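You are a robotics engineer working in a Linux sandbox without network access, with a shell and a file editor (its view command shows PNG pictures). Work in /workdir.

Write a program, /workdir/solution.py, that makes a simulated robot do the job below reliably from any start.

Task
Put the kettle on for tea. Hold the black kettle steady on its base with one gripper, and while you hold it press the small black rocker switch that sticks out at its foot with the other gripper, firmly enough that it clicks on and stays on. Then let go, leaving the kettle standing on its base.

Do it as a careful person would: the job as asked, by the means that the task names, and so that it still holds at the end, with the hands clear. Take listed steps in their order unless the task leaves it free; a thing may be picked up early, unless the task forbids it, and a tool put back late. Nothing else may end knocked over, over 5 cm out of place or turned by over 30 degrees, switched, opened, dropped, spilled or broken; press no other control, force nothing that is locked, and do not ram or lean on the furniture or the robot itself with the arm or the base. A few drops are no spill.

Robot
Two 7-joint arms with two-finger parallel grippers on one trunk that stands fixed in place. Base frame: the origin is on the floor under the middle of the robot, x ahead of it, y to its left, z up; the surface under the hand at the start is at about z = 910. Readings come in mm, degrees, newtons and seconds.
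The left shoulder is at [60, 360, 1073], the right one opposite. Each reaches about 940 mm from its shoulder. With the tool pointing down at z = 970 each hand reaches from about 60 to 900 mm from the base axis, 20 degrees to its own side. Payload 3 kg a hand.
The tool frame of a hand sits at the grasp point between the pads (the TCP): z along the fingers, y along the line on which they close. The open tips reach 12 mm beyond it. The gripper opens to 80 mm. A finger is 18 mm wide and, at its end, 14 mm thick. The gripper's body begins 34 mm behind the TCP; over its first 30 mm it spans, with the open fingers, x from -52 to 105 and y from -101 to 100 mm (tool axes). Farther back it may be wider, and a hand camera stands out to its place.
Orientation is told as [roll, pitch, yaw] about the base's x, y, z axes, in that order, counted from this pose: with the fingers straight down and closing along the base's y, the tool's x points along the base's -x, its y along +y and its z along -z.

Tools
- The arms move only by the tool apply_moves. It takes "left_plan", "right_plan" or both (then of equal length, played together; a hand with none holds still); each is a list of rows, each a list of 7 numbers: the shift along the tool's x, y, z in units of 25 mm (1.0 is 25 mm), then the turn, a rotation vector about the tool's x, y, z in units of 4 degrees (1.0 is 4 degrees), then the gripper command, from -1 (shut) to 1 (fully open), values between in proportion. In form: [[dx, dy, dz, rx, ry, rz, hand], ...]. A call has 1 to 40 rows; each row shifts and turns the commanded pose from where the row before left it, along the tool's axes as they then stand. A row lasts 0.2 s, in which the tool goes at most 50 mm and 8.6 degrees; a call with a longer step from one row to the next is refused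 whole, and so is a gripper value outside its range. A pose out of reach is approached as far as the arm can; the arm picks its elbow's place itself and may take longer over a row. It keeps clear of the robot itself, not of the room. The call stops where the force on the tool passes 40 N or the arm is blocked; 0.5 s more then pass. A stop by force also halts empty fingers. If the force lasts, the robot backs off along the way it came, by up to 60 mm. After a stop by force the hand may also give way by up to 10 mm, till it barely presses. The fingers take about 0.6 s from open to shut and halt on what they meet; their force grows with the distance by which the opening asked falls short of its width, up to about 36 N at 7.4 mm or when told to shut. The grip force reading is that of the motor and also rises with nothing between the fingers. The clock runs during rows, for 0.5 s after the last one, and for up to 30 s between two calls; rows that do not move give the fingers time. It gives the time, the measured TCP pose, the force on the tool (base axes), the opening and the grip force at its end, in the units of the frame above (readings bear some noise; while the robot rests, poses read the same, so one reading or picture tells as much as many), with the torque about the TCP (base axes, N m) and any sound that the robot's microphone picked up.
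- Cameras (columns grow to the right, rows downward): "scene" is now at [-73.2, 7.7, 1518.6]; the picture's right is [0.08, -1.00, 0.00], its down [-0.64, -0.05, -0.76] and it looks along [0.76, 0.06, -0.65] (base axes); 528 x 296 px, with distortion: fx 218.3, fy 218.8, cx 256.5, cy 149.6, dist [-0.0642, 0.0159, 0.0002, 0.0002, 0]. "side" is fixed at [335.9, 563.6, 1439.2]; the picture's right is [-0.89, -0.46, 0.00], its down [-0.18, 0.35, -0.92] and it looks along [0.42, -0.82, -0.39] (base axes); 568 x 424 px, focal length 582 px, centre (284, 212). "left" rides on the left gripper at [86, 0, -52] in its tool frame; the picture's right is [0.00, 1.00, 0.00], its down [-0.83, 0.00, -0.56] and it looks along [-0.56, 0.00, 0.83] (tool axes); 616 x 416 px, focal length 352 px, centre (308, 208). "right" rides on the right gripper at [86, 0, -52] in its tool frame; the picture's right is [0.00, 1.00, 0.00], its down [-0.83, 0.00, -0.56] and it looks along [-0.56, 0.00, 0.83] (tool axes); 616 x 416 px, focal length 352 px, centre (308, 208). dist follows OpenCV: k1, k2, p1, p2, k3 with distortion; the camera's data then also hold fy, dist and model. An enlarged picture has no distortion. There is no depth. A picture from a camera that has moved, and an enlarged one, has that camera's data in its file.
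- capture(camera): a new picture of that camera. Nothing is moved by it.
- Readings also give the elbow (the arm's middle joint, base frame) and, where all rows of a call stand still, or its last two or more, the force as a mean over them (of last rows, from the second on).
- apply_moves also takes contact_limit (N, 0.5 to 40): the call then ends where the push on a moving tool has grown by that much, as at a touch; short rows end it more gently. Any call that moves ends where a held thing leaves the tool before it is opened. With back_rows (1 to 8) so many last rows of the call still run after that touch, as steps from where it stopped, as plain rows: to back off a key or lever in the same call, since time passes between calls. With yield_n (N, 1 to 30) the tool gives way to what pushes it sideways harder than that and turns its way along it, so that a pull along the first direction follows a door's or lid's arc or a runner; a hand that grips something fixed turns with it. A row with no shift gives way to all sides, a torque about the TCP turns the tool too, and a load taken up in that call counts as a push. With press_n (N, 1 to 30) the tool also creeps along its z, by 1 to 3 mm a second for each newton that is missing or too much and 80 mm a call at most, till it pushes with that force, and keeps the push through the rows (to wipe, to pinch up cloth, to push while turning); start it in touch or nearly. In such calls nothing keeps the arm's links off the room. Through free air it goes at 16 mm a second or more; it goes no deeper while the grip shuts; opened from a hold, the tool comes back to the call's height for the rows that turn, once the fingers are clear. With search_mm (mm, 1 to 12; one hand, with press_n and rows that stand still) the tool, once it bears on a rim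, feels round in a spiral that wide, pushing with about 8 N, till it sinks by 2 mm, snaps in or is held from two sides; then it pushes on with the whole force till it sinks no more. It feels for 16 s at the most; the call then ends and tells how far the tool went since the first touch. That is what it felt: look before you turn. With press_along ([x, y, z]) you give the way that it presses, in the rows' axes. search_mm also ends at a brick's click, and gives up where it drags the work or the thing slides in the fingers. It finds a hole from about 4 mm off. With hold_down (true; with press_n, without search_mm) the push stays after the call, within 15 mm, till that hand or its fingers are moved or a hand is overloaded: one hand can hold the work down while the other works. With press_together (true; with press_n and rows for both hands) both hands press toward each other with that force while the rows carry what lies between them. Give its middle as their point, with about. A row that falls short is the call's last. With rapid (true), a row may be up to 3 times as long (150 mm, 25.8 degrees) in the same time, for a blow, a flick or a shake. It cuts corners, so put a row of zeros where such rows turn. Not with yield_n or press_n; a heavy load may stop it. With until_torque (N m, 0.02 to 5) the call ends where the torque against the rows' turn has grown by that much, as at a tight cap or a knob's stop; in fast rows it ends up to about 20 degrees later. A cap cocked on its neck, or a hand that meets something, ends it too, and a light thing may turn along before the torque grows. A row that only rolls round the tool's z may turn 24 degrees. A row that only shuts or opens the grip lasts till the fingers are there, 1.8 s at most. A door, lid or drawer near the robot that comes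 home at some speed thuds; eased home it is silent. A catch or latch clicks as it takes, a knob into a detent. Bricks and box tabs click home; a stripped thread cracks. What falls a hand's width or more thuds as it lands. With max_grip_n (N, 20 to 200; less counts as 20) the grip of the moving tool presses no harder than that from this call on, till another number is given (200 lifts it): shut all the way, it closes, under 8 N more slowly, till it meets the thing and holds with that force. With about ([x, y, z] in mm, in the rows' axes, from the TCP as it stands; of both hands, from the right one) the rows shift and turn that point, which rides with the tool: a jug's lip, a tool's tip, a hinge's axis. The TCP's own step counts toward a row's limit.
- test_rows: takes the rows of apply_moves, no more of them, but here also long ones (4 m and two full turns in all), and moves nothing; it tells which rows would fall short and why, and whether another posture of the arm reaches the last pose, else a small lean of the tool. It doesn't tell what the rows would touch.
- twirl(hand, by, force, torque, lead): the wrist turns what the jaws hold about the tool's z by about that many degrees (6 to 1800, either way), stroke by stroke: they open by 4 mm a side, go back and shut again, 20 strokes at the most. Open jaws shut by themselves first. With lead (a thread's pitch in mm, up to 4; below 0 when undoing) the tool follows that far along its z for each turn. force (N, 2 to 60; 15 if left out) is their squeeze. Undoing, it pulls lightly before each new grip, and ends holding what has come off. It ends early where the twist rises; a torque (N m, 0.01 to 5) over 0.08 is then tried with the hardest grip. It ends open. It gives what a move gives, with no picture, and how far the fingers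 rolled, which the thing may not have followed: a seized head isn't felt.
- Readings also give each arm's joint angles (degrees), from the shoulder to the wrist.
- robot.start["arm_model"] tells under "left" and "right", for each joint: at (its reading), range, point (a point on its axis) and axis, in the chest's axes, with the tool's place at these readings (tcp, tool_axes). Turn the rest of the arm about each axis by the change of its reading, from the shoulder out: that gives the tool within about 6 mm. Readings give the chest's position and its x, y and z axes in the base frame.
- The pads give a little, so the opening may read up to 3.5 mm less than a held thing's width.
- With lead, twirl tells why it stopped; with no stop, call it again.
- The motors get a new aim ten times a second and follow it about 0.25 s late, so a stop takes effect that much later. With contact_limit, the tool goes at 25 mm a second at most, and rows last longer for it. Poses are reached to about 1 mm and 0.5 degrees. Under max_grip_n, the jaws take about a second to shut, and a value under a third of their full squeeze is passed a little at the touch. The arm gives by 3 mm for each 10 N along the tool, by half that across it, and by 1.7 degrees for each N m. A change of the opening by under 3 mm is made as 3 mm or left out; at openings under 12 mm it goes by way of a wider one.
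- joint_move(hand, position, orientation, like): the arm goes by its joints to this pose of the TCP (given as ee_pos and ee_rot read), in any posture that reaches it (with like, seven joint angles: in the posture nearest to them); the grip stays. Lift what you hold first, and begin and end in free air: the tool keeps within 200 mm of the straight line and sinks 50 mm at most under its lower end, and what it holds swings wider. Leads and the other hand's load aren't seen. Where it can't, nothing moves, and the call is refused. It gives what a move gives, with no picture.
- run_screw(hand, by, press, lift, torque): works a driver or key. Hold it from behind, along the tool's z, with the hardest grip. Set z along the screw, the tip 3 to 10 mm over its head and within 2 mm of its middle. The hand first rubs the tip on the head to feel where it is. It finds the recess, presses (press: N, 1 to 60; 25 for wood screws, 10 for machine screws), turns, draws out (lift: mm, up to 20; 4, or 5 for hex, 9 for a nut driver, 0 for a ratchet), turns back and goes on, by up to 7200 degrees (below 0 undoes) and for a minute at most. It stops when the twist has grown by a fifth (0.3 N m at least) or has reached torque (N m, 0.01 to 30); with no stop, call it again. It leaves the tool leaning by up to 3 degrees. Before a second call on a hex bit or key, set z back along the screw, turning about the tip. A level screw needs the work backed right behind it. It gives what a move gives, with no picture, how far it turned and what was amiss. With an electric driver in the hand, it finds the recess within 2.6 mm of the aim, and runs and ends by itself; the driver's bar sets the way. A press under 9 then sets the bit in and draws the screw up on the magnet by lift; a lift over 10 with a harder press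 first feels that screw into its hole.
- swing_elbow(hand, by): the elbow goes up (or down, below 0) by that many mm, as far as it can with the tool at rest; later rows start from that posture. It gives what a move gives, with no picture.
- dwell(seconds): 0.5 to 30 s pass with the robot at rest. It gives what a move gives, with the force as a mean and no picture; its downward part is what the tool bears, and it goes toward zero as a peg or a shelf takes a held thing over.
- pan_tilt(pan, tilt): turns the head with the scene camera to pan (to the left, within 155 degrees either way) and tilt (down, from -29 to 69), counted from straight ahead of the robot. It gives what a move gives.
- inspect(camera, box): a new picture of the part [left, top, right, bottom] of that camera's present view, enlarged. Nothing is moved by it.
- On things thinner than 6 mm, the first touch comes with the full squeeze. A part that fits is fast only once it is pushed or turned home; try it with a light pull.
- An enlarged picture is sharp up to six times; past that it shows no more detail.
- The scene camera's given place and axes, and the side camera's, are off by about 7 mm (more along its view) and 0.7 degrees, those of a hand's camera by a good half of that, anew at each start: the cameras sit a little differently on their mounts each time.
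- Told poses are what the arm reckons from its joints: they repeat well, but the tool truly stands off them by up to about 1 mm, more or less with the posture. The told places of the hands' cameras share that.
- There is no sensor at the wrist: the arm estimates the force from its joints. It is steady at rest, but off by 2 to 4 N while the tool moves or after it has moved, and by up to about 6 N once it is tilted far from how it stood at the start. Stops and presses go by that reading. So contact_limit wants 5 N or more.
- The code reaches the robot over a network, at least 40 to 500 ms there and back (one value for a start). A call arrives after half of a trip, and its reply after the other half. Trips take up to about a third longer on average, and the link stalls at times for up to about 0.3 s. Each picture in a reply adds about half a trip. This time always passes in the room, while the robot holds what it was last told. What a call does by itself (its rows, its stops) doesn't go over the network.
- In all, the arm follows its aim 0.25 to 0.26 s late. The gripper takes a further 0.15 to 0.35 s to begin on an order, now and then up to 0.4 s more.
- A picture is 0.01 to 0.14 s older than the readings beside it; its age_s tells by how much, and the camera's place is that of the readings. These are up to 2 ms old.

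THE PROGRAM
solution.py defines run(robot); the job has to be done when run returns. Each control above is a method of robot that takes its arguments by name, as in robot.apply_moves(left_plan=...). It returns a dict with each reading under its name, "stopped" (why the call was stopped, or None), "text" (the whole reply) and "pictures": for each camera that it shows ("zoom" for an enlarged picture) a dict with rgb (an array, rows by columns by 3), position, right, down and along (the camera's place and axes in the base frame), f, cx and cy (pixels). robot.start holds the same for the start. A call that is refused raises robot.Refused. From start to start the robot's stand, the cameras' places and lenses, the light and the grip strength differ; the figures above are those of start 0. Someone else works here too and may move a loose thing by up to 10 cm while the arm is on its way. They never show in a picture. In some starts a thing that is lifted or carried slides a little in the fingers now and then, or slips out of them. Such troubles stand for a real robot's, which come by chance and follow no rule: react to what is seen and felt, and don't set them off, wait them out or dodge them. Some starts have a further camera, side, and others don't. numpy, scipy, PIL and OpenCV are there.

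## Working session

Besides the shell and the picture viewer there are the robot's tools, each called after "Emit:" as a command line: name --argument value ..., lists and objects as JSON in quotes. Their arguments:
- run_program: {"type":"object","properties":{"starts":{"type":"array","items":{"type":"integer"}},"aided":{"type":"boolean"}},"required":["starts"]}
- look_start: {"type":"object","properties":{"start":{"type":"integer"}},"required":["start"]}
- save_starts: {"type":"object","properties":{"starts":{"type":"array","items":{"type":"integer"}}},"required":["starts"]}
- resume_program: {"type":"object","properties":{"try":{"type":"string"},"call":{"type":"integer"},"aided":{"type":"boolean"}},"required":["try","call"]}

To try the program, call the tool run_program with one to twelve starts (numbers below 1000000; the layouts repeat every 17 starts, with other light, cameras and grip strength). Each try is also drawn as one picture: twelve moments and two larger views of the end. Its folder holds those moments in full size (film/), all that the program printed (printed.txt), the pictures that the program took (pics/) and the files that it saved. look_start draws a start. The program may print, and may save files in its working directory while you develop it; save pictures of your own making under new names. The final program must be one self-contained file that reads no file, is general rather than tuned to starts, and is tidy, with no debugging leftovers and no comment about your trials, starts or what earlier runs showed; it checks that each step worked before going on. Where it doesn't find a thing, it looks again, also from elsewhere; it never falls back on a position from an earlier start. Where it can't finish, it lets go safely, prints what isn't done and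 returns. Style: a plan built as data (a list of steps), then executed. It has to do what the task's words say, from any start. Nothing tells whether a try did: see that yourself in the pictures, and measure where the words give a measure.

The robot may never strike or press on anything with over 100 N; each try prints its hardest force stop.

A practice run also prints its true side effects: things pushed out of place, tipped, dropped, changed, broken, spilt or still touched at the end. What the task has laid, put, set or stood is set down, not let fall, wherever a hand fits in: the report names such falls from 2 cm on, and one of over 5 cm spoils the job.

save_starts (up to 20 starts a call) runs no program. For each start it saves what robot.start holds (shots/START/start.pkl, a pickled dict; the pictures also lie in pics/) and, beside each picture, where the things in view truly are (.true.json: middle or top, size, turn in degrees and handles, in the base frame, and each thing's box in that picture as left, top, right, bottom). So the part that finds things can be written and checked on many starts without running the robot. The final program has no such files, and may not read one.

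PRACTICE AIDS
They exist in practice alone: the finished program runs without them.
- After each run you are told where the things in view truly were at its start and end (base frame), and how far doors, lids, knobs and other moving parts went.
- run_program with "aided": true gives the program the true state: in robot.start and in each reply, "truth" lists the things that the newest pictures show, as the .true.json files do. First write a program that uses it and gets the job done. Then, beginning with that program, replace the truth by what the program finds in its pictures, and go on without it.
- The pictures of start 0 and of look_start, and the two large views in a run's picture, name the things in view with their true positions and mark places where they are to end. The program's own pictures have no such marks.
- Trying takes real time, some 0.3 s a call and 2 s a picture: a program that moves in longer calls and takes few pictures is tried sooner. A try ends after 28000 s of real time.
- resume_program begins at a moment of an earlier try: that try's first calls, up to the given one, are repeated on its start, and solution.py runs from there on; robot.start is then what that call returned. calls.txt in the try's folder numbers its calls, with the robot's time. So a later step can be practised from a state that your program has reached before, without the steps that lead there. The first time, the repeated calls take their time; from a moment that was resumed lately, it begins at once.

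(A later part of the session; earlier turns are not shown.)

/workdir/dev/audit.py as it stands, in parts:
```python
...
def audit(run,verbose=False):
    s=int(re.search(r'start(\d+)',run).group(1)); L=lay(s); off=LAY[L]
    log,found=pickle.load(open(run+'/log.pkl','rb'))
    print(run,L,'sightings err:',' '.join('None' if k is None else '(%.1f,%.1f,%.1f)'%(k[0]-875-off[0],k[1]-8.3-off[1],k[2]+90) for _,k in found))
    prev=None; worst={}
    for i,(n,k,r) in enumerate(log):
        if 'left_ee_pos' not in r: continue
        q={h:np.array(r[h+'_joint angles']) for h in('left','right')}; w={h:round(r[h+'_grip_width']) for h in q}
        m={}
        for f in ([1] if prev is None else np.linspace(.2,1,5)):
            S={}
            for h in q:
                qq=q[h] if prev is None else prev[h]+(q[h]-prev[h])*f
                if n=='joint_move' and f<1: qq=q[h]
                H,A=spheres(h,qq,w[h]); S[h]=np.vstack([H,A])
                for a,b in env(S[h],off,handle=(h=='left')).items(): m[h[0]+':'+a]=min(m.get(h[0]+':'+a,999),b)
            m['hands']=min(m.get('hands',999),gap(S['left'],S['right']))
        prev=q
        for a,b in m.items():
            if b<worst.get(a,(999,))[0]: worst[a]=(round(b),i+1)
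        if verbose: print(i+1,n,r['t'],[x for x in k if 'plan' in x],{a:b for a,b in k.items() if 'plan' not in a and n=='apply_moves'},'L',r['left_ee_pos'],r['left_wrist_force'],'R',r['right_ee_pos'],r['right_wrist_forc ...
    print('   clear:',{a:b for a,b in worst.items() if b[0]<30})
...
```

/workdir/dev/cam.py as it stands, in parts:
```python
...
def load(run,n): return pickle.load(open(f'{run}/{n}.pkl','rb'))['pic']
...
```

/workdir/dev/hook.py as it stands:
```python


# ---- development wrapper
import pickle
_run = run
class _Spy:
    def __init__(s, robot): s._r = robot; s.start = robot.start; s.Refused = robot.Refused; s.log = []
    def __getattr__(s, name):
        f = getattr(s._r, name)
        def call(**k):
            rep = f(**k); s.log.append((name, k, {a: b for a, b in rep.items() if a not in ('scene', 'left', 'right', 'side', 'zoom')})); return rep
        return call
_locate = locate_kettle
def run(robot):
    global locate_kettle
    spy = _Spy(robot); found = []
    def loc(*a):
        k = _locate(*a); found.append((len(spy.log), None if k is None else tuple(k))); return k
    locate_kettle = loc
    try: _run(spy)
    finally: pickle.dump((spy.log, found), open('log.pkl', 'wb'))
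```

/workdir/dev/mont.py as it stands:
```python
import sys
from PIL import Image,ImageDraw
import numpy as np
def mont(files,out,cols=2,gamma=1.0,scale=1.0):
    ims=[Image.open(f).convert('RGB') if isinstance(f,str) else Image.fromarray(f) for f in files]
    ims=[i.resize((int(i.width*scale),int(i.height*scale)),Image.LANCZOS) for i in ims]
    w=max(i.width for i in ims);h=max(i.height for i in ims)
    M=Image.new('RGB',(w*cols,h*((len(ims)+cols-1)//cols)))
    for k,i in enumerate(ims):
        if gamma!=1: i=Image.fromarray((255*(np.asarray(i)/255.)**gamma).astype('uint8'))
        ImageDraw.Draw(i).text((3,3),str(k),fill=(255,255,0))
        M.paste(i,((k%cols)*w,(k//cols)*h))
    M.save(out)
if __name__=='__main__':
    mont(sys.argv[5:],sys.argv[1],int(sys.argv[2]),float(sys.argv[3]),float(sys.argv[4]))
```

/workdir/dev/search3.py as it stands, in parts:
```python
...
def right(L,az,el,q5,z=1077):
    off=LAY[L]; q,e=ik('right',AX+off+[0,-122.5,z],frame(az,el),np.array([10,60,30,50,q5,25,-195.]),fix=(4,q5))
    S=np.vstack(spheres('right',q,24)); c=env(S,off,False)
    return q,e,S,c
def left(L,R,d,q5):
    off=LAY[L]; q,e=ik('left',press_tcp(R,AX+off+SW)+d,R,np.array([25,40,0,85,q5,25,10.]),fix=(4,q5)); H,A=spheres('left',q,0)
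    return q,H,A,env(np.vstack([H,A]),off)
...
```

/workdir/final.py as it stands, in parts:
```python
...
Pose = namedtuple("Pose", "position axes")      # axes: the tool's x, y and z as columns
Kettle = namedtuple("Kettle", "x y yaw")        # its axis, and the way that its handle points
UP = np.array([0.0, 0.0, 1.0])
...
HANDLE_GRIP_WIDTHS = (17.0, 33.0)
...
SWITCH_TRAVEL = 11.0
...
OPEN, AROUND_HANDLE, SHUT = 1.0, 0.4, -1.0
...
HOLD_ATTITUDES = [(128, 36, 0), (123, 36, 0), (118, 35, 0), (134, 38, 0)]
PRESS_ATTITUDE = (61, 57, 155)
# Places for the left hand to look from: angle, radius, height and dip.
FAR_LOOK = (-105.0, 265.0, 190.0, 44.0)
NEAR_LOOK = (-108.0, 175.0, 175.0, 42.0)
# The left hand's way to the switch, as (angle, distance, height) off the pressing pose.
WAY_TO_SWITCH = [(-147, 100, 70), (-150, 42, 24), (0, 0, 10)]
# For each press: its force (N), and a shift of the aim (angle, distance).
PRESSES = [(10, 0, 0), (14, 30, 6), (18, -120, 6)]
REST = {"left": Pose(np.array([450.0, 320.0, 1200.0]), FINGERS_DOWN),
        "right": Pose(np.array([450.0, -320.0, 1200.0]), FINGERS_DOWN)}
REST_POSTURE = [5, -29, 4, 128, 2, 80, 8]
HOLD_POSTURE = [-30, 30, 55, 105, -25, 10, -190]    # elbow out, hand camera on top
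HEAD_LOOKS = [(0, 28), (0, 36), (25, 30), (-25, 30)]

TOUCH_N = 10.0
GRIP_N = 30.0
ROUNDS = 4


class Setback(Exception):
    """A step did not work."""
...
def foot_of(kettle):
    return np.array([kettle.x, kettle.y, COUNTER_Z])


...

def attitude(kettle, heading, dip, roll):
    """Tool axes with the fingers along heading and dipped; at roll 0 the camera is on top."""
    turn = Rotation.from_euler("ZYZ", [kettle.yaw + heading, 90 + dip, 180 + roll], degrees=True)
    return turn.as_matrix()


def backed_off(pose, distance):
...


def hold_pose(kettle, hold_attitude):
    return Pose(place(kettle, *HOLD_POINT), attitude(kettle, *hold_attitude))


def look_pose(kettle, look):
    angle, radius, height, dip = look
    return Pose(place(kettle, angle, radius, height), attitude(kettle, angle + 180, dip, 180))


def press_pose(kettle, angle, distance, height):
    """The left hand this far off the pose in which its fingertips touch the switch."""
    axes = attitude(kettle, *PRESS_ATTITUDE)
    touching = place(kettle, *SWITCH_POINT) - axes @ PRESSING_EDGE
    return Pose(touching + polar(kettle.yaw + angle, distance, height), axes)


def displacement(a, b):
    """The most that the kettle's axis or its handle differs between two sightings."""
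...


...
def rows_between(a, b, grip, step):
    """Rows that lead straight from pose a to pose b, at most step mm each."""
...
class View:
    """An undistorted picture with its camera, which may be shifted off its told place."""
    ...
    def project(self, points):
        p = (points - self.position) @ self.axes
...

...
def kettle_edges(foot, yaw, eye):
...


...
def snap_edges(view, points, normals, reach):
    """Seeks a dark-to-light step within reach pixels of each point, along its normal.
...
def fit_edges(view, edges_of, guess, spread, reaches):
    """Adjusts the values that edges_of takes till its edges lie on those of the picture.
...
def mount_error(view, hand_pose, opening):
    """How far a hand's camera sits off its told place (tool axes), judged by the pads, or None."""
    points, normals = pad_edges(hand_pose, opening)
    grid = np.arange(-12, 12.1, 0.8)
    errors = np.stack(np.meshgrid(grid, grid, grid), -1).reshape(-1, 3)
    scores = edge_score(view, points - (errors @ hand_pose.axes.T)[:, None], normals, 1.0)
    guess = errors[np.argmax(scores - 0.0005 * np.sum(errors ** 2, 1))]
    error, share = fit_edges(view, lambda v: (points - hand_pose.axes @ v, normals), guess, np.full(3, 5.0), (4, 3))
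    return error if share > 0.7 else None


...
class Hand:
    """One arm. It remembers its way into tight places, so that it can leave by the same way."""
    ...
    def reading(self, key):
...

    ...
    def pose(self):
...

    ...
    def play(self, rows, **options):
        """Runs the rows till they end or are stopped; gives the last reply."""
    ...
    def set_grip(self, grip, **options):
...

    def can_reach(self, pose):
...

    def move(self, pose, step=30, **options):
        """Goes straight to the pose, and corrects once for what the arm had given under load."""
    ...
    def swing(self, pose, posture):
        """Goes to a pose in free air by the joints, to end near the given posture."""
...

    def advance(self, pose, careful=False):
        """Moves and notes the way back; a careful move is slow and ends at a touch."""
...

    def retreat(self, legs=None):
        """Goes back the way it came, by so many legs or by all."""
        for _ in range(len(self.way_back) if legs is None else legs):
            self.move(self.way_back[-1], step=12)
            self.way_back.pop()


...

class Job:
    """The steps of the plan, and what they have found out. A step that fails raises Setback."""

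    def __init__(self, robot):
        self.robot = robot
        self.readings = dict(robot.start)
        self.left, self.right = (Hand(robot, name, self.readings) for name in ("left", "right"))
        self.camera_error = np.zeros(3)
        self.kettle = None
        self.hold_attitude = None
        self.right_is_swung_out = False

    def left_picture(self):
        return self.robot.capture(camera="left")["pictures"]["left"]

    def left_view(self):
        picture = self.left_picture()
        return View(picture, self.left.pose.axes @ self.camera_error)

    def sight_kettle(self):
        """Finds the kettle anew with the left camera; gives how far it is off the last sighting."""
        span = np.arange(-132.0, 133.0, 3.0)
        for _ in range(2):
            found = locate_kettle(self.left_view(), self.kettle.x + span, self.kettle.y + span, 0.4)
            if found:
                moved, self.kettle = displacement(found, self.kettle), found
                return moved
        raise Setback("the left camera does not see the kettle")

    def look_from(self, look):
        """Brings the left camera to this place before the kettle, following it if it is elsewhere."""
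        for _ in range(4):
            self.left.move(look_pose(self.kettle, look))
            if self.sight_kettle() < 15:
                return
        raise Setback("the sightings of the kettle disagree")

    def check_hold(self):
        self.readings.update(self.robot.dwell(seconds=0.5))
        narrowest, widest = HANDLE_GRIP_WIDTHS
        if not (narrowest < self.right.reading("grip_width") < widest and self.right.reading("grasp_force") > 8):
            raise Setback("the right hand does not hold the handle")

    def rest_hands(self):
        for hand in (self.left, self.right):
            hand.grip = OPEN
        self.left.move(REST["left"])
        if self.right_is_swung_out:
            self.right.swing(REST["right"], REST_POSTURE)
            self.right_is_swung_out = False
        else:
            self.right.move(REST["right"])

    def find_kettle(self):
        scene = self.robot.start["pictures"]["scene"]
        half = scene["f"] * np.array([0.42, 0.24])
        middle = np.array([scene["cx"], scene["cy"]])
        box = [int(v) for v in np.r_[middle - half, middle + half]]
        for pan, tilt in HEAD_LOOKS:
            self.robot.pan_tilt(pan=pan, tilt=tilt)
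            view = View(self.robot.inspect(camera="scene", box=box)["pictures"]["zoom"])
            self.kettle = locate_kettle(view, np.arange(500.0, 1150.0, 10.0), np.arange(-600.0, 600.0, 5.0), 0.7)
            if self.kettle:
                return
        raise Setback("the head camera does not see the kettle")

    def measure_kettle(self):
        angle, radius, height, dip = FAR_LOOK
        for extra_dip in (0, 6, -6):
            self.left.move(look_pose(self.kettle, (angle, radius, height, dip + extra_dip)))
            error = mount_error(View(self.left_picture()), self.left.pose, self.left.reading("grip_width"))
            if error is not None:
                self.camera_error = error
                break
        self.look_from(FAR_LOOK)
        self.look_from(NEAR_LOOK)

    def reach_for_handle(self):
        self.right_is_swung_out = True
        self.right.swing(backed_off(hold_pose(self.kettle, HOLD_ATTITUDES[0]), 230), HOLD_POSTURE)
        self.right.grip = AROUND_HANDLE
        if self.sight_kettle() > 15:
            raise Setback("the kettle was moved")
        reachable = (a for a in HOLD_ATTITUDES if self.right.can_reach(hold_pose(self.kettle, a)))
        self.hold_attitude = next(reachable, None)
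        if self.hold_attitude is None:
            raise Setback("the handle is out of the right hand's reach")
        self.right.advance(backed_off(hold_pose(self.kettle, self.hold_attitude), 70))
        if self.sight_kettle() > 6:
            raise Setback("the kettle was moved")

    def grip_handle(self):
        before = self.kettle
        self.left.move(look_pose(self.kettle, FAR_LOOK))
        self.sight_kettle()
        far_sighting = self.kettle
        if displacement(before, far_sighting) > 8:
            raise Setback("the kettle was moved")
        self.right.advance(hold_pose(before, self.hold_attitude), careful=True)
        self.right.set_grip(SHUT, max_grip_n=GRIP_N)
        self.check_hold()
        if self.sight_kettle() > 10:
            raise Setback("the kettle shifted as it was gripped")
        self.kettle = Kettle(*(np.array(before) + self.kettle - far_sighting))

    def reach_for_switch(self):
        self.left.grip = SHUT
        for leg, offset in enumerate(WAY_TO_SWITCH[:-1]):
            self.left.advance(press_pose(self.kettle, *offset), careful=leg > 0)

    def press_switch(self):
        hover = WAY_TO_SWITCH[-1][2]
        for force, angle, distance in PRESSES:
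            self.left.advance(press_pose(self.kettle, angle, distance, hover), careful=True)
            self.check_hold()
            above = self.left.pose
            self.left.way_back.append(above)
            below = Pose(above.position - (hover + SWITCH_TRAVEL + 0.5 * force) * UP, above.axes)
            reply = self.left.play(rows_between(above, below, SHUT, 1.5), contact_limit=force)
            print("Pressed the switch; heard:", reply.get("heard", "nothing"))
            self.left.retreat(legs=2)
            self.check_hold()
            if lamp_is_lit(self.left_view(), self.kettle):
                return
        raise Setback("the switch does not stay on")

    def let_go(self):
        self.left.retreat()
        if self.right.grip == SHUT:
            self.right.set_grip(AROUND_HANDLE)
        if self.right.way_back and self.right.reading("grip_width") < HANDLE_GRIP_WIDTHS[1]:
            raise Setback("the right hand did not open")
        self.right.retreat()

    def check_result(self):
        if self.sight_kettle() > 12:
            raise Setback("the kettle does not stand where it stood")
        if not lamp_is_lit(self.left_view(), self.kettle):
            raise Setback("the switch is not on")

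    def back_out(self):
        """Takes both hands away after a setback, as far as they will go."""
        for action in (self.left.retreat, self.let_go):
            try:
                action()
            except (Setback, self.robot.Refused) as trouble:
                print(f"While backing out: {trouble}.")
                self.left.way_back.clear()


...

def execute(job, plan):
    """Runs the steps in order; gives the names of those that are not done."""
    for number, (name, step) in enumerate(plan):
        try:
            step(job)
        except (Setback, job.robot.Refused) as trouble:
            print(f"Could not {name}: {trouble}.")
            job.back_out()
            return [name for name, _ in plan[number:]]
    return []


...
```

View /workdir/view/a.png

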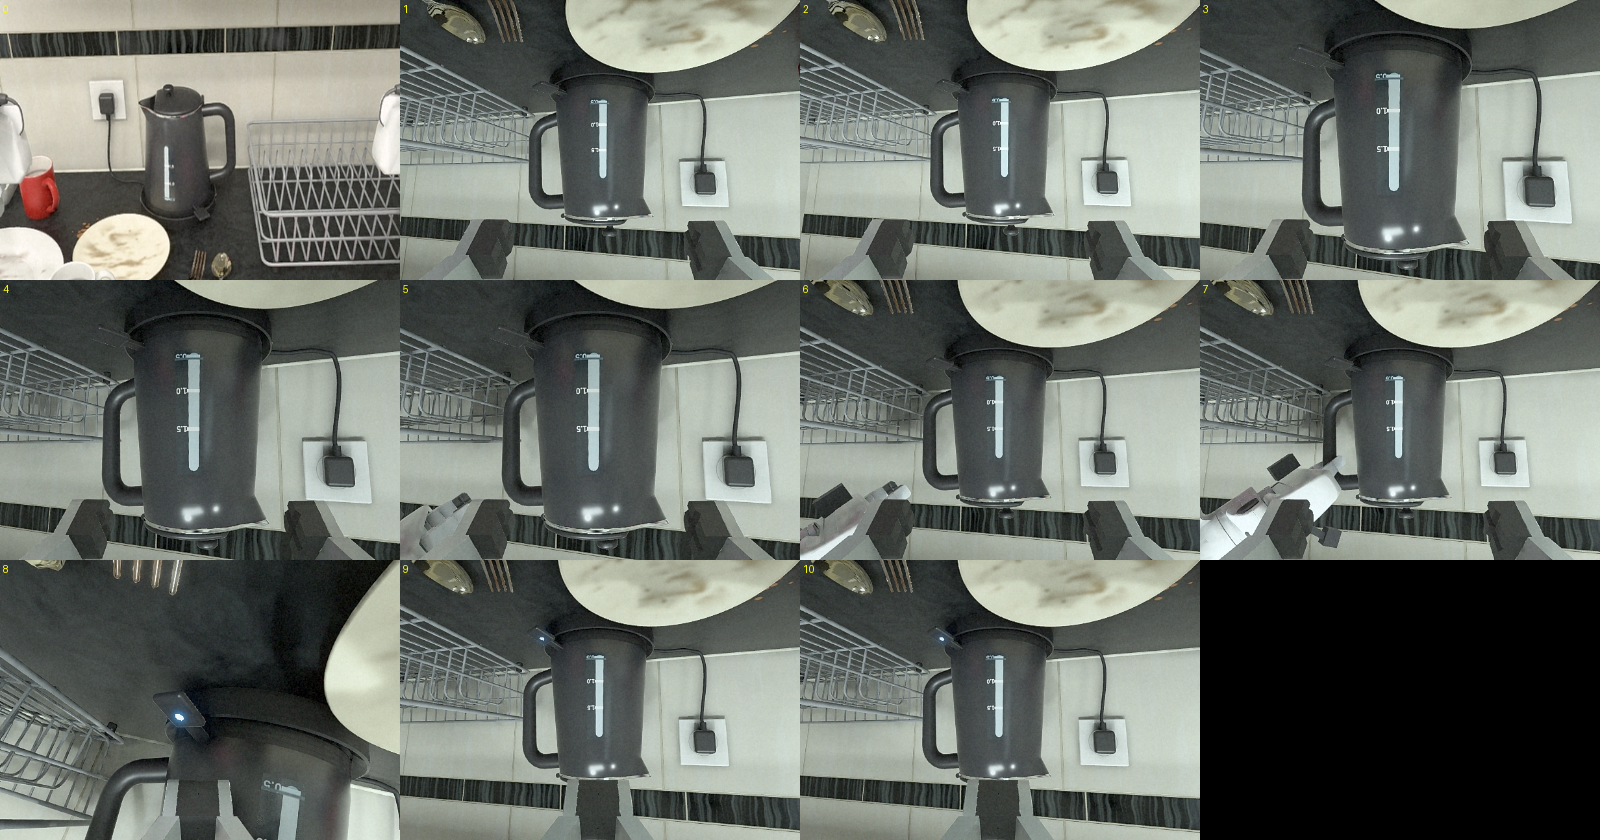

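```bash
cd /workdir && cp final.py dev/final_v1.py && python3 - <<'E'
s=open('final.py').read()
def rep(a,b,n=1):
    global s
    assert s.count(a)==n,(a,s.count(a))
    s=s.replace(a,b)
rep('''# Places for the left hand to look from: angle, radius, height and dip.
FAR_LOOK = (-105.0, 265.0, 190.0, 44.0)
NEAR_LOOK = (-108.0, 175.0, 175.0, 42.0)
''','''# Places for the left hand to look from, as (angle, radius, height, dip): at the kettle, and
# at its own pads, which show best before a light background.
KETTLE_LOOKS = [(-105, 265, 190, 44), (-120, 270, 230, 52), (-95, 290, 250, 54)]
PAD_LOOKS = [(-105, 280, 280, 44), (-105, 280, 230, 56), (-105, 265, 190, 44)]
''')
rep('''HEAD_LOOKS = [(0, 28), (0, 36), (25, 30), (-25, 30)]
''','''# To survey the counter: pan and tilt of the head, then headings of the resting left hand.
HEAD_LOOKS = [(0, 28), (0, 36), (25, 30), (-25, 30)]
HAND_HEADINGS = [-30, 0, -55]
COUNTER_GRID = np.arange(500.0, 1150.0, 10.0), np.arange(-600.0, 600.0, 5.0)
''')
rep('''def attitude(kettle, heading, dip, roll):
    """Tool axes with the fingers along heading and dipped; at roll 0 the camera is on top."""
    turn = Rotation.from_euler("ZYZ", [kettle.yaw + heading, 90 + dip, 180 + roll], degrees=True)
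    return turn.as_matrix()
''','''def attitude(heading, dip, roll, yaw=0.0):
    """Tool axes with the fingers along yaw + heading and dipped; at roll 0 the camera is on top."""
    return Rotation.from_euler("ZYZ", [yaw + heading, 90 + dip, 180 + roll], degrees=True).as_matrix()
''')
rep('attitude(kettle, *hold_attitude))','attitude(*hold_attitude, kettle.yaw))')
rep('attitude(kettle, angle + 180, dip, 180))','attitude(angle + 180, dip, 180, kettle.yaw))')
rep('attitude(kettle, *PRESS_ATTITUDE)','attitude(*PRESS_ATTITUDE, kettle.yaw)')
rep('''    """How far a hand's camera sits off its told place (tool axes), judged by the pads, or None."""
''','''    """How far a hand's camera sits off its told place (tool axes), judged by the finger pads.

    Gives that shift and the share of the pads' edges that bear it out."""
''')
rep('''    error, share = fit_edges(view, lambda v: (points - hand_pose.axes @ v, normals), guess, np.full(3, 5.0), (4, 3))
    return error if share > 0.7 else None
''','''    return fit_edges(view, lambda v: (points - hand_pose.axes @ v, normals), guess, np.full(3, 5.0), (4, 3))
''')
rep('''    def retreat(self, legs=None):''','''    def push_down(self, depth, force):
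        """Creeps down till it meets this force, and notes the way back."""
        above = self.pose
        self.way_back.append(above)
        below = Pose(above.position - depth * UP, above.axes)
        self.play(rows_between(above, below, self.grip, 1.5), contact_limit=force)

    def retreat(self, legs=None):''')
a=s.index('class Job:'); b=s.index('def execute(')
s=s[:a]+'''class Job:
    """The steps of the plan, and what they have found out. A step that fails raises Setback."""

    def __init__(self, robot):
        self.robot = robot
        self.readings = dict(robot.start)
        self.left, self.right = (Hand(robot, name, self.readings) for name in ("left", "right"))
        self.camera_error = np.zeros(3)
        self.kettle = None
        self.hold_attitude = None
        self.right_is_swung_out = False

    # Looking and checking

    def left_picture(self):
        return self.robot.capture(camera="left")["pictures"]["left"]

    def left_view(self):
        return View(self.left_picture(), self.left.pose.axes @ self.camera_error)

    def survey_views(self):
        """Views over the counter, first from the head and then from the left hand."""
        scene = self.robot.start["pictures"]["scene"]
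        middle, half = np.array([scene["cx"], scene["cy"]]), scene["f"] * np.array([0.42, 0.24])
        box = [int(v) for v in np.r_[middle - half, middle + half]]
        for pan, tilt in HEAD_LOOKS:
            self.robot.pan_tilt(pan=pan, tilt=tilt)
            yield View(self.robot.inspect(camera="scene", box=box)["pictures"]["zoom"])
        for heading in HAND_HEADINGS:
            self.left.move(Pose(REST["left"].position, attitude(heading, 52, 180)))
            yield self.left_view()

    def sight_kettle(self):
        """Finds the kettle anew with the left camera; gives how far it is off the last sighting."""
        span = np.arange(-132.0, 133.0, 3.0)
        for _ in range(2):
            found = locate_kettle(self.left_view(), self.kettle.x + span, self.kettle.y + span, 0.4)
            if found:
                moved, self.kettle = displacement(found, self.kettle), found
                return moved
        return np.inf

    def check_kettle(self, tolerance):
        if self.sight_kettle() > tolerance:
            raise Setback("the kettle is not seen where it stood")

    def check_hold(self):
        self.readings.update(self.robot.dwell(seconds=0.5))
        narrowest, widest = HANDLE_GRIP_WIDTHS
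        if not (narrowest < self.right.reading("grip_width") < widest and self.right.reading("grasp_force") > 8):
            raise Setback("the right hand does not hold the handle")

    # The steps

    def rest_hands(self):
        self.let_go()
        self.left.grip = self.right.grip = OPEN
        self.left.move(REST["left"])
        if self.right_is_swung_out:
            self.right.swing(REST["right"], REST_POSTURE)
            self.right_is_swung_out = False
        self.right.move(REST["right"])

    def find_kettle(self):
        for view in self.survey_views():
            self.kettle = locate_kettle(view, *COUNTER_GRID, 0.7)
            if self.kettle:
                return
        raise Setback("no camera sees the kettle")

    def calibrate_camera(self):
        """Keeps the best fit of the pads; without a fair one, the camera's told place stands."""
        best_share = 0.7
        for look in PAD_LOOKS:
            self.left.move(look_pose(self.kettle, look))
            error, share = mount_error(View(self.left_picture()), self.left.pose, self.left.reading("grip_width"))
            if share > best_share:
                self.camera_error, best_share = error, share
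            if best_share > 0.9:
                return

    def measure_kettle(self):
        """Brings the left camera before the kettle, and follows it till two sightings agree."""
        for look in KETTLE_LOOKS:
            for _ in range(2):
                self.left.move(look_pose(self.kettle, look))
                if self.sight_kettle() < 15:
                    return
        raise Setback("the left camera gets no steady sight of the kettle")

    def reach_for_handle(self):
        self.right_is_swung_out = True
        self.right.swing(backed_off(hold_pose(self.kettle, HOLD_ATTITUDES[0]), 230), HOLD_POSTURE)
        self.check_kettle(15)
        self.right.grip = AROUND_HANDLE
        reachable = (a for a in HOLD_ATTITUDES if self.right.can_reach(hold_pose(self.kettle, a)))
        self.hold_attitude = next(reachable, None)
        if self.hold_attitude is None:
            raise Setback("the handle is out of the right hand's reach")
        self.right.advance(backed_off(hold_pose(self.kettle, self.hold_attitude), 70))
        self.check_kettle(6)

    def grip_handle(self):
        self.right.advance(hold_pose(self.kettle, self.hold_attitude), careful=True)
        self.check_kettle(6)
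        self.right.set_grip(SHUT, max_grip_n=GRIP_N)
        self.check_hold()
        self.check_kettle(10)

    def reach_for_switch(self):
        self.left.grip = SHUT
        far, near = WAY_TO_SWITCH
        self.left.advance(press_pose(self.kettle, *far))
        self.left.advance(press_pose(self.kettle, *near), careful=True)

    def press_switch(self):
        for force, angle, distance in PRESSES:
            self.left.advance(press_pose(self.kettle, angle, distance, HOVER), careful=True)
            self.check_hold()
            self.left.push_down(HOVER + SWITCH_TRAVEL + GIVE_PER_N * force, force)
            self.left.retreat(legs=2)
            self.check_hold()
            if lamp_is_lit(self.left_view(), self.kettle):
                return
        raise Setback("the switch does not stay on")

    def release_handle(self):
        if self.right.grip == SHUT:
            self.right.set_grip(AROUND_HANDLE)
        if self.right.reading("grip_width") < HANDLE_GRIP_WIDTHS[1]:
            self.right.set_grip(OPEN)
        if self.right.reading("grip_width") < HANDLE_GRIP_WIDTHS[1]:
            raise Setback("the right hand did not open")
        self.right.retreat()

    def let_go(self):
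        self.left.retreat()
        self.release_handle()

    def check_result(self):
        self.check_kettle(12)
        if not lamp_is_lit(self.left_view(), self.kettle):
            raise Setback("the switch is not on")

    def back_out(self):
        """Takes each hand away after a setback, as far as it will go."""
        for action in (self.left.retreat, self.release_handle):
            try:
                action()
            except (Setback, self.robot.Refused) as trouble:
                print(f"While backing out: {trouble}.")


PLAN = [
    ("draw the hands back", Job.rest_hands),
    ("find the kettle", Job.find_kettle),
    ("calibrate the left camera", Job.calibrate_camera),
    ("measure where the kettle stands", Job.measure_kettle),
    ("reach for the handle", Job.reach_for_handle),
    ("hold the kettle by its handle", Job.grip_handle),
    ("reach for the switch", Job.reach_for_switch),
    ("press the switch on", Job.press_switch),
    ("let go", Job.let_go),
    ("check that the kettle stands and is on", Job.check_result),
]


'''+s[b:]
rep('''WAY_TO_SWITCH = [(-147, 100, 70), (-150, 42, 24), (0, 0, 10)]
''','''WAY_TO_SWITCH = [(-147, 100, 70), (-150, 42, 24)]
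HOVER = 10.0                                    # the fingertips' height over the switch before a press
''')
rep('''GRIP_N = 30.0
''','''GRIP_N = 30.0
GIVE_PER_N = 0.5                                # mm by which the arm gives as it presses
''')
rep('''        if self.right.grip == SHUT:
            self.right.set_grip(AROUND_HANDLE)
        if self.right.reading("grip_width") < HANDLE_GRIP_WIDTHS[1]:
            self.right.set_grip(OPEN)
        if self.right.reading("grip_width") < HANDLE_GRIP_WIDTHS[1]:
            raise Setback("the right hand did not open")
        self.right.retreat()
''','''        for _ in range(3):
            if self.right.grip != SHUT and self.right.reading("grip_width") > HANDLE_GRIP_WIDTHS[1]:
                self.right.retreat()
                return
            self.right.set_grip(AROUND_HANDLE)
        raise Setback("the right hand did not open")
''')
open('final.py','w').write(s)
E
python3 -m pyflakes final.py; awk 'length>115{print FILENAME": "FNR}' final.py
cat > dev/faults.py <<'E'


# ---- fault injection
_n={}
def _count(k):
    _n[k]=_n.get(k,0)+1; return _n[k]
_lk=locate_kettle; _lamp=lamp_is_lit; _me=mount_error
def locate_kettle(view,xs,ys,t):
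    k=_lk(view,xs,ys,t)
    if t==0.7 and _count('survey')<=6: print('survey sees',k); return None
    if t==0.4 and _count('sight')<=8: print('look sees',k); return None
    return k
def mount_error(*a):
    e,s=_me(*a); print('mount',np.round(e,1),s)
    return e,(min(s,0.8) if _count('m')<=3 else s)
def lamp_is_lit(v,k):
    r=_lamp(v,k); print('lamp',r)
    return r and _count('lamp')>3
E
cat final.py dev/faults.py dev/hook.py > solution.py
sed -i "s/                if n=='joint_move' and f<1: qq=q\[h\]\n//" dev/audit.py; python3 - <<'E'
s=open('/workdir/dev/audit.py').read().replace("                if n=='joint_move' and f<1: qq=q[h]\n","").replace("np.linspace(.2,1,5)","np.linspace(0,1,21 if n=='joint_move' else 6)[1:]")
open('/workdir/dev/audit.py','w').write(s)
E
```

```text
python3.13: No module named pyflakes
```

Emit:
run_program --starts '[0,1]' --aided true

```text
start 0: the program ran to its end; ended at 200 s after 115 calls; force stops 0; side effects: none; picture: runs/011_start0/film.png
truly, at the start (base frame, mm): kettle middle [875.0, -23.0, 1024.0], turned -90.0 degrees; kettle switch middle [778.0, -47.0, 948.0], turned to 0.0 degrees (shut 0.0, open 14.0); dirty mug middle [560.0, 160.0, 957.0], turned -60.0 degrees; dish cloth middle [568.0, -223.0, 911.0], its own corners [[498.0, -120.0, 913.0], [492.0, -316.0, 911.0], [630.0, -324.0, 911.0], [637.0, -127.0, 911.0]], 100% lying open; folded tea towel middle [565.0, -450.0, 918.0], turned -90.0 degrees; dirty dinner plate middle [635.0, 360.0, 922.0], turned -90.0 degrees; dirty side plate middle [710.0, 120.0, 920.0], turned -90.0 degrees; dirty spoon middle [605.0, -80.0, 919.0], turned -5.0 degrees; kettle lid middle [876.0, 5.0, 1125.0], turned to -0.0 degrees (shut 0.0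, open 82.0); dish rack middle [810.0, -370.0, 973.0], turned -90.0 degrees; dirty fork middle [605.0, -20.0, 921.0], turned -15.0 degrees
truly, at the end (base frame, mm): kettle middle [876.0, -22.0, 1024.0], turned -91.0 degrees; kettle switch middle [780.0, -44.0, 939.0], turned to 14.0 degrees (shut 0.0, open 14.0); dirty mug middle [560.0, 160.0, 957.0], turned -60.0 degrees; dirty side plate middle [710.0, 120.0, 920.0], turned -90.0 degrees; dirty fork middle [605.0, -20.0, 921.0], turned -15.0 degrees; dirty spoon middle [605.0, -80.0, 919.0], turned -5.0 degrees; kettle lid middle [877.0, 6.0, 1125.0], turned to -0.0 degrees (shut 0.0, open 82.0); dish rack middle [810.0, -370.0, 973.0], turned -90.0 degrees; kettle base middle [875.0, 8.0, 921.0], turned -90.0 degrees; dirty dinner plate middle [635.0, 360.0, 922.0], turned -90.0 degrees; dish cloth middle [568.0, -223.0, 911.0], its own corners [[498.0, -120.0, 913.0], [492.0, -316.0, 911.0], [630.0, -324.0, 911.0], [637.0, -127.0, 911.0]], 100% lying open; dirty mug middle [850.0, 320.0, 957.0], turned -130.0 degrees; kettle base plug middle [988.0, 180.0, 1075.0], turned -90.0 degrees; kettle base cord middle [961.0, 132.0, 943.0]; folded tea towel middle [565.0, -450.0, 918.0], turned -90.0 degrees
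truly, parts that move: kettle switch turns from 0 (shut) to 14 (open) degrees: 0 at the start, 0 to 14 on the way, 14 at the end; kettle lid turns from 0 (shut) to 82 (open) degrees: -0 at the start, -0 to -0 on the way, -0 at the end
survey sees Kettle(x=np.float64(869.3288845960591), y=np.float64(7.8907316018519555), yaw=np.float64(-90.19116519971102))
survey sees Kettle(x=np.float64(868.9643074187803), y=np.float64(7.149504937855136), yaw=np.float64(-90.0426882300395))
survey sees None
survey sees None
survey sees Kettle(x=np.float64(885.0219901764059), y=np.float64(5.239377180383626), yaw=np.float64(-90.59355242802069))
survey sees Kettle(x=np.float64(879.496658881712), y=np.float64(6.966879968367088), yaw=np.float64(-90.42240310779154))
mount [-2.7 -0.5  8.2] 1.0
mount [-2.4 -1.1  9. ] 1.0
mount [-2.8 -0.5  7.9] 0.7083333333333334
look sees Kettle(x=np.float64(873.5540023608919), y=np.float64(12.436938721916393), yaw=np.float64(-89.33580659064985))
look sees Kettle(x=np.float64(873.6313376534475), y=np.float64(12.417304943560733), yaw=np.float64(-89.3368167271976))
look sees Kettle(x=np.float64(873.6602643480959), y=np.float64(12.277864351949733), yaw=np.float64(-89.35642906447943))
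look sees Kettle(x=np.float64(873.8531984753987), y=np.float64(12.315404707204882), yaw=np.float64(-89.34869308333947))
look sees Kettle(x=np.float64(879.400837809273), y=np.float64(8.6686968450951), yaw=np.float64(-89.91727056452473))
look sees Kettle(x=np.float64(879.3593829280775), y=np.float64(8.802857722397103), yaw=np.float64(-89.94509441506811))
look sees Kettle(x=np.float64(879.3897497546585), y=np.float64(8.380878530119425), yaw=np.float64(-89.92934640452168))
look sees Kettle(x=np.float64(879.3748560963929), y=np.float64(8.43433221255122), yaw=np.float64(-89.91123102067853))
lamp True
lamp True
lamp True
Could not press the switch on: the switch does not stay on.
mount [-2.5 -0.2  8.9] 1.0
lamp True
lamp True
The kettle is on and stands on its base.

start 1: the program ran to its end; ended at 196 s after 114 calls; force stops 0; side effects: none; picture: runs/011_start1/film.png
truly, at the start (base frame, mm): kettle middle [925.0, 76.0, 1024.0], turned -90.0 degrees; kettle switch middle [828.0, 52.0, 948.0], turned to 0.0 degrees (shut 0.0, open 14.0); dirty mug middle [610.0, 260.0, 957.0], turned -60.0 degrees; folded tea towel middle [615.0, -350.0, 918.0], turned -90.0 degrees; dish cloth middle [617.0, -123.0, 911.0], its own corners [[548.0, -20.0, 913.0], [542.0, -217.0, 911.0], [680.0, -224.0, 911.0], [687.0, -27.0, 911.0]], 100% lying open; dirty dinner plate middle [685.0, 460.0, 922.0], turned -90.0 degrees; dish rack middle [860.0, -270.0, 973.0], turned -90.0 degrees; dirty spoon middle [655.0, 20.0, 919.0], turned -5.0 degrees; dirty side plate middle [760.0, 220.0, 920.0], turned -90.0 degrees; dirty fork middle [655.0, 80.0, 921.0], turned -15.0 degrees
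truly, at the end (base frame, mm): kettle middle [925.0, 80.0, 1024.0], turned -91.0 degrees; kettle switch middle [829.0, 59.0, 939.0], turned to 14.0 degrees (shut 0.0, open 14.0); dirty mug middle [610.0, 260.0, 957.0], turned -60.0 degrees; dirty side plate middle [760.0, 220.0, 920.0], turned -90.0 degrees; dirty fork middle [655.0, 80.0, 921.0], turned -15.0 degrees; dirty spoon middle [655.0, 20.0, 919.0], turned -5.0 degrees; kettle lid middle [926.0, 108.0, 1125.0], turned to -0.0 degrees (shut 0.0, open 82.0); dish rack middle [860.0, -270.0, 973.0], turned -90.0 degrees; kettle base middle [925.0, 108.0, 921.0], turned -90.0 degrees; dirty dinner plate middle [685.0, 460.0, 922.0], turned -90.0 degrees; dish cloth middle [617.0, -123.0, 911.0], its own corners [[548.0, -20.0, 913.0], [542.0, -217.0, 911.0], [680.0, -224.0, 911.0], [687.0, -27.0, 911.0]], 100% lying open; kettle base plug middle [1038.0, 280.0, 1075.0], turned -90.0 degrees; dirty mug middle [900.0, 420.0, 957.0], turned -130.0 degrees; kettle base cord middle [1011.0, 232.0, 943.0]; folded tea towel middle [615.0, -350.0, 918.0], turned -90.0 degrees
truly, parts that move: kettle switch turns from 0 (shut) to 14 (open) degrees: 0 at the start, 0 to 14 on the way, 14 at the end; kettle lid turns from 0 (shut) to 82 (open) degrees: -0 at the start, -0 to -0 on the way, -0 at the end
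survey sees Kettle(x=np.float64(934.0123880020769), y=np.float64(109.45562859296392), yaw=np.float64(-89.93996861888877))
survey sees Kettle(x=np.float64(932.9905650656649), y=np.float64(109.18967084157808), yaw=np.float64(-89.77105789192936))
survey sees Kettle(x=np.float64(937.7111792801885), y=np.float64(115.92645081983666), yaw=np.float64(-89.8012058214644))
survey sees None
survey sees Kettle(x=np.float64(935.0416824066045), y=np.float64(113.42342767865071), yaw=np.float64(-90.38693067636356))
survey sees Kettle(x=np.float64(928.0682336991177), y=np.float64(115.68374155182772), yaw=np.float64(-90.12637666636469))
mount [-2.7 -4.3  2.7] 1.0
mount [-2.5 -4.2  3.2] 1.0
mount [-2.7 -4.2  2.5] 1.0
look sees Kettle(x=np.float64(924.5130656980863), y=np.float64(111.58785717273466), yaw=np.float64(-89.3800153355638))
look sees Kettle(x=np.float64(924.4147910833672), y=np.float64(111.61710002786087), yaw=np.float64(-89.36332116385297))
look sees Kettle(x=np.float64(924.6160091506312), y=np.float64(111.41191211000658), yaw=np.float64(-89.34086684690786))
look sees Kettle(x=np.float64(924.5265948185368), y=np.float64(111.44960116571234), yaw=np.float64(-89.3445090084933))
look sees Kettle(x=np.float64(930.7556878391323), y=np.float64(107.1752051833876), yaw=np.float64(-89.88847956649273))
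look sees Kettle(x=np.float64(930.6232889998666), y=np.float64(106.80580007877188), yaw=np.float64(-89.92153847671315))
look sees Kettle(x=np.float64(930.7375065333479), y=np.float64(106.73142386245843), yaw=np.float64(-89.9310914345623))
look sees Kettle(x=np.float64(930.9383761746155), y=np.float64(106.57969193890784), yaw=np.float64(-89.91820611926036))
lamp True
lamp True
lamp True
Could not press the switch on: the switch does not stay on.
mount [-2.4 -3.8  2.5] 1.0
lamp True
lamp True
The kettle is on and stands on its base.
```

```bash
cd /workdir && python3 dev/audit.py runs/011_start* ; python3 dev/audit.py -v runs/011_start0 | grep -n "contact_limit': 1[048]}\|max_grip\|joint_move" | cut -c1-300
cat > /tmp/o.py <<'E'
import sys,pickle; sys.path[:0]=['/workdir','/workdir/dev']
import numpy as np,cv2, final as F
from margins import pose
from mont import mont
log,found=pickle.load(open('runs/011_start0/log.pkl','rb'))
K=F.Kettle(875,8.3,-90); err=np.array([-2.7,-.5,8.2]); ims=[]; last=None; seen=set()
for i,(n,k,r) in enumerate(log):
    if 'left_ee_pos' in r: last=r
    if n=='capture':
        key=tuple(np.round(np.array(last['left_ee_pos'])/25))
        if key in seen or i<17 or len(ims)>=4: continue
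        seen.add(key)
        v=F.View(r['pictures']['left'],pose(last).axes@err)
        P,N=F.kettle_edges(F.foot_of(K),K.yaw,v.position); px,ways,clear=F.snap_edges(v,P,N,5); uv=v.project(P)
        d=np.sum((px-uv)*ways,1)*np.linalg.norm(P-v.position,axis=1)/v.f
        print(i,last['left_ee_pos'],last['left_ee_rot']); np.set_printoptions(precision=1,suppress=True,linewidth=150)
        for a,b in((0,12),(12,24),(24,36),(36,48),(48,56),(56,64)): print('  ',d[a:b])
        im=cv2.resize((255*(v.rgb/255)**.6).astype('uint8'),None,fx=2,fy=2,interpolation=cv2.INTER_CUBIC)
        for p in uv: cv2.circle(im,tuple(int(round(x)) for x in (p+.5)*2-.5),1,(255,0,0),-1)
        ims.append(im[:760,300:900].copy())
mont(ims,'view/a.png',4,scale=.75)
E
python3 /tmp/o.py
```

```text
runs/011_start0 A sightings err: None None None None None None (14.2,-3.1,-0.4) None None None None None None None None (-1.6,4.6,0.6) (-1.7,4.8,0.7) (-1.7,4.9,0.7) (-1.8,4.8,0.7) (-1.6,4.8,0.7) (-1.6,5.3,0.5) (-4.4,1.1,-0.3) (-0.3,6.2,0.4) (-0.3,6.0,0.3) (-0.5,6.2,0.4) (-0.5,6.1,0.4) (-0.4,6.1,0.3) (0.2,6.2,0.1)
   clear: {'l:top': (29, 69), 'l:rack': (17, 62), 'l:plate': (26, 69), 'l:cutl': (7, 69), 'l:kettle': (11, 103), 'r:rack': (-35, 89), 'r:kettle': (19, 94), 'hands': (14, 59)}
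runs/011_start1 C sightings err: None None None None None None (12.3,3.3,-0.4) None None None None None None None None (-1.4,3.5,0.6) (-1.3,3.8,0.6) (-1.5,3.7,0.6) (-1.2,3.8,0.6) (-0.8,4.7,0.5) (10.2,3.2,-0.5) (-0.9,5.7,0.2) (-0.9,5.7,0.2) (-0.7,6.1,0.2) (-0.8,5.7,0.2) (-1.1,7.7,-0.3) (-0.5,8.0,-0.5)
   clear: {'l:top': (28, 67), 'l:rack': (16, 58), 'l:plate': (25, 67), 'l:cutl': (6, 67), 'l:kettle': (11, 103), 'r:rack': (21, 47), 'r:kettle': (20, 110), 'hands': (13, 58)}
20:39 joint_move 59.3 [] {} L [584.5, 34.9, 1159.7] [-2.2, 0.6, 0.2] R [729.6, -225.8, 1211.1] [1.0, -0.9, -0.3] 80.0   {'r:rack': -33}
23:46 apply_moves 70.0 ['right_plan'] {'max_grip_n': 30.0} L [584.2, 34.8, 1159.9] [-1.3, 0.9, 0.3] R [875.3, -109.4, 1076.0] [-3.0, -3.4, 0.1] 25.0   {'r:rack': 23, 'r:kettle': 29}
29:53 apply_moves 87.1 ['left_plan'] {'contact_limit': 10} L [771.4, -50.9, 956.6] [-2.8, 0.3, 5.5] R [875.6, -108.5, 1076.0] [-1.7, -1.6, -0.8] 25.0  click {'l:rack': 22, 'l:plate': 27, 'l:cutl': 8, 'l:kettle': 14, 'r:rack': 23, 'r:kettle': 30, 'hands': 23}
36:61 apply_moves 100.1 ['left_plan'] {'contact_limit': 14} L [775.6, -55.3, 956.7] [-2.8, 1.1, 7.3] R [875.7, -108.5, 1075.9] [-0.7, -1.2, -0.8] 25.0   {'l:rack': 18, 'l:plate': 28, 'l:cutl': 10, 'l:kettle': 12, 'r:rack': 22, 'r:kettle': 30, 'hands': 19}
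43:69 apply_moves 113.0 ['left_plan'] {'contact_limit': 18} L [768.1, -48.7, 954.8] [-2.0, 2.9, 10.5] R [875.7, -108.5, 1075.9] [-0.6, -1.4, -0.7] 25.0   {'l:top': 29, 'l:rack': 24, 'l:plate': 26, 'l:cutl': 7, 'l:kettle': 16, 'r:rack': 22, 'r:kettle': 29, 'hands': 26}
54:81 joint_move 138.5 [] {} L [449.6, 319.8, 1199.9] [-0.9, 0.2, 0.4] R [450.1, -319.6, 1199.7] [-1.5, -0.2, 1.6] 55.9   {'r:rack': -26}
59:89 joint_move 153.5 [] {} L [615.2, 79.6, 1099.5] [-1.4, -0.2, 0.2] R [729.9, -223.3, 1211.1] [-1.3, -2.7, 0.0] 80.0   {'r:rack': -35}
62:96 apply_moves 165.6 ['right_plan'] {'max_grip_n': 30.0} L [615.2, 79.6, 1099.8] [-1.1, 0.7, 0.3] R [876.3, -108.1, 1075.9] [-1.7, -1.9, 0.9] 25.0   {'r:rack': 22, 'r:kettle': 28}
68:103 apply_moves 181.8 ['left_plan'] {'contact_limit': 10} L [773.0, -49.0, 956.7] [-4.2, 3.0, 7.4] R [876.4, -108.1, 1075.8] [0.2, -2.2, 0.3] 25.0   {'l:rack': 24, 'l:plate': 27, 'l:cutl': 9, 'l:kettle': 11, 'r:rack': 22, 'r:kettle': 28, 'hands': 24}
17 [620.9, 80.5, 1189.1] [0.4, -46.0, -15.1]
   [-3.3 -4.  -3.3 -3.4 -3.7 -3.7 -3.6 -3.8 -4.1 -4.2 -4.  -4.2]
   [3.3 3.4 3.7 3.7 3.6 3.9 4.2 4.7 4.6 5.1 5.  5.2]
   [-0.6  0.6  2.8  4.   4.2  4.1  3.7  3.8  3.5  3.   1.8  1.6]
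   [ 1.  -0.2 -2.2 -4.  -4.  -4.8 -5.3 -5.3 -4.8 -3.9 -1.7 -2.4]
   [-3.7 -3.6 -3.6 -3.4 -3.2 -3.  -2.8 -2.7]
   [ 3.   2.8 -1.8  2.8  2.9  3.5  3.3  3.2]
19 [618.3, 79.5, 1139.1] [0.0, -33.8, -15.6]
   [ 0.6 -3.5 -3.7 -3.8 -3.8 -4.2 -3.9 -4.  -4.2 -4.3 -4.6 -4.3]
   [3.4 3.5 3.8 3.9 4.2 4.4 4.7 5.  5.2 5.6 5.6 5.6]
   [0.  1.5 3.6 4.6 4.8 4.2 4.2 3.7 3.7 2.8 1.2 0.8]
   [ 0.6 -0.8 -3.  -4.6 -4.8 -5.  -4.4 -5.5 -4.7 -3.2 -1.1 -1.3]
   [-3.8 -3.7 -3.7 -3.5 -3.5 -3.2 -3.1 -3. ]
   [ 2.9  2.8 -1.1  2.9  3.   3.3  3.4  3.6]
21 [634.7, 75.6, 1100.7] [0.1, -46.2, -15.5]
   [ 5.4 -2.6 -2.8 -2.9 -3.4 -3.1 -3.1 -3.3 -3.5 -3.7 -3.8 -3.6]
   [3.4 3.4 3.8 3.6 3.9 4.5 4.4 4.8 4.7 5.2 5.1 5.2]
   [-0.5  1.   2.6  3.8  4.4  3.6  3.4  3.2  3.1  2.5  1.2  1.5]
   [ 1.  -0.2 -2.4 -3.5 -4.  -4.5 -3.9 -4.5 -3.8 -3.5 -1.8 -2. ]
   [-3.2 -3.2 -3.1 -2.9 -2.8 -2.7 -2.6 -2.7]
   [ 2.1  2.2 -2.   2.7  2.7  2.8  2.7  2.7]
29 [655.6, 141.7, 1140.5] [0.1, -38.2, -30.1]
   [ 1.9 -3.7  5.7 -2.9 -3.3 -3.2 -3.5 -3.3 -3.6 -3.6 -3.9 -3.7]
   [1.5 1.4 1.6 1.6 1.3 1.7 1.8 2.  2.5 3.  2.7 2.9]
   [-0.1  1.7  3.3  4.2  3.9  4.   3.7  3.5  3.1  2.7  0.6  2.8]
   [ 0.7 -0.9 -3.  -3.9 -4.3 -4.1 -4.5 -4.6 -4.4 -3.4  6.7  6.8]
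   [-3.  -3.  -2.8 -2.7 -3.  -2.9 -2.6 -2.5]
   [ 2.   1.9 -1.9  2.6  2.3  2.7  2.9  2.9]
```

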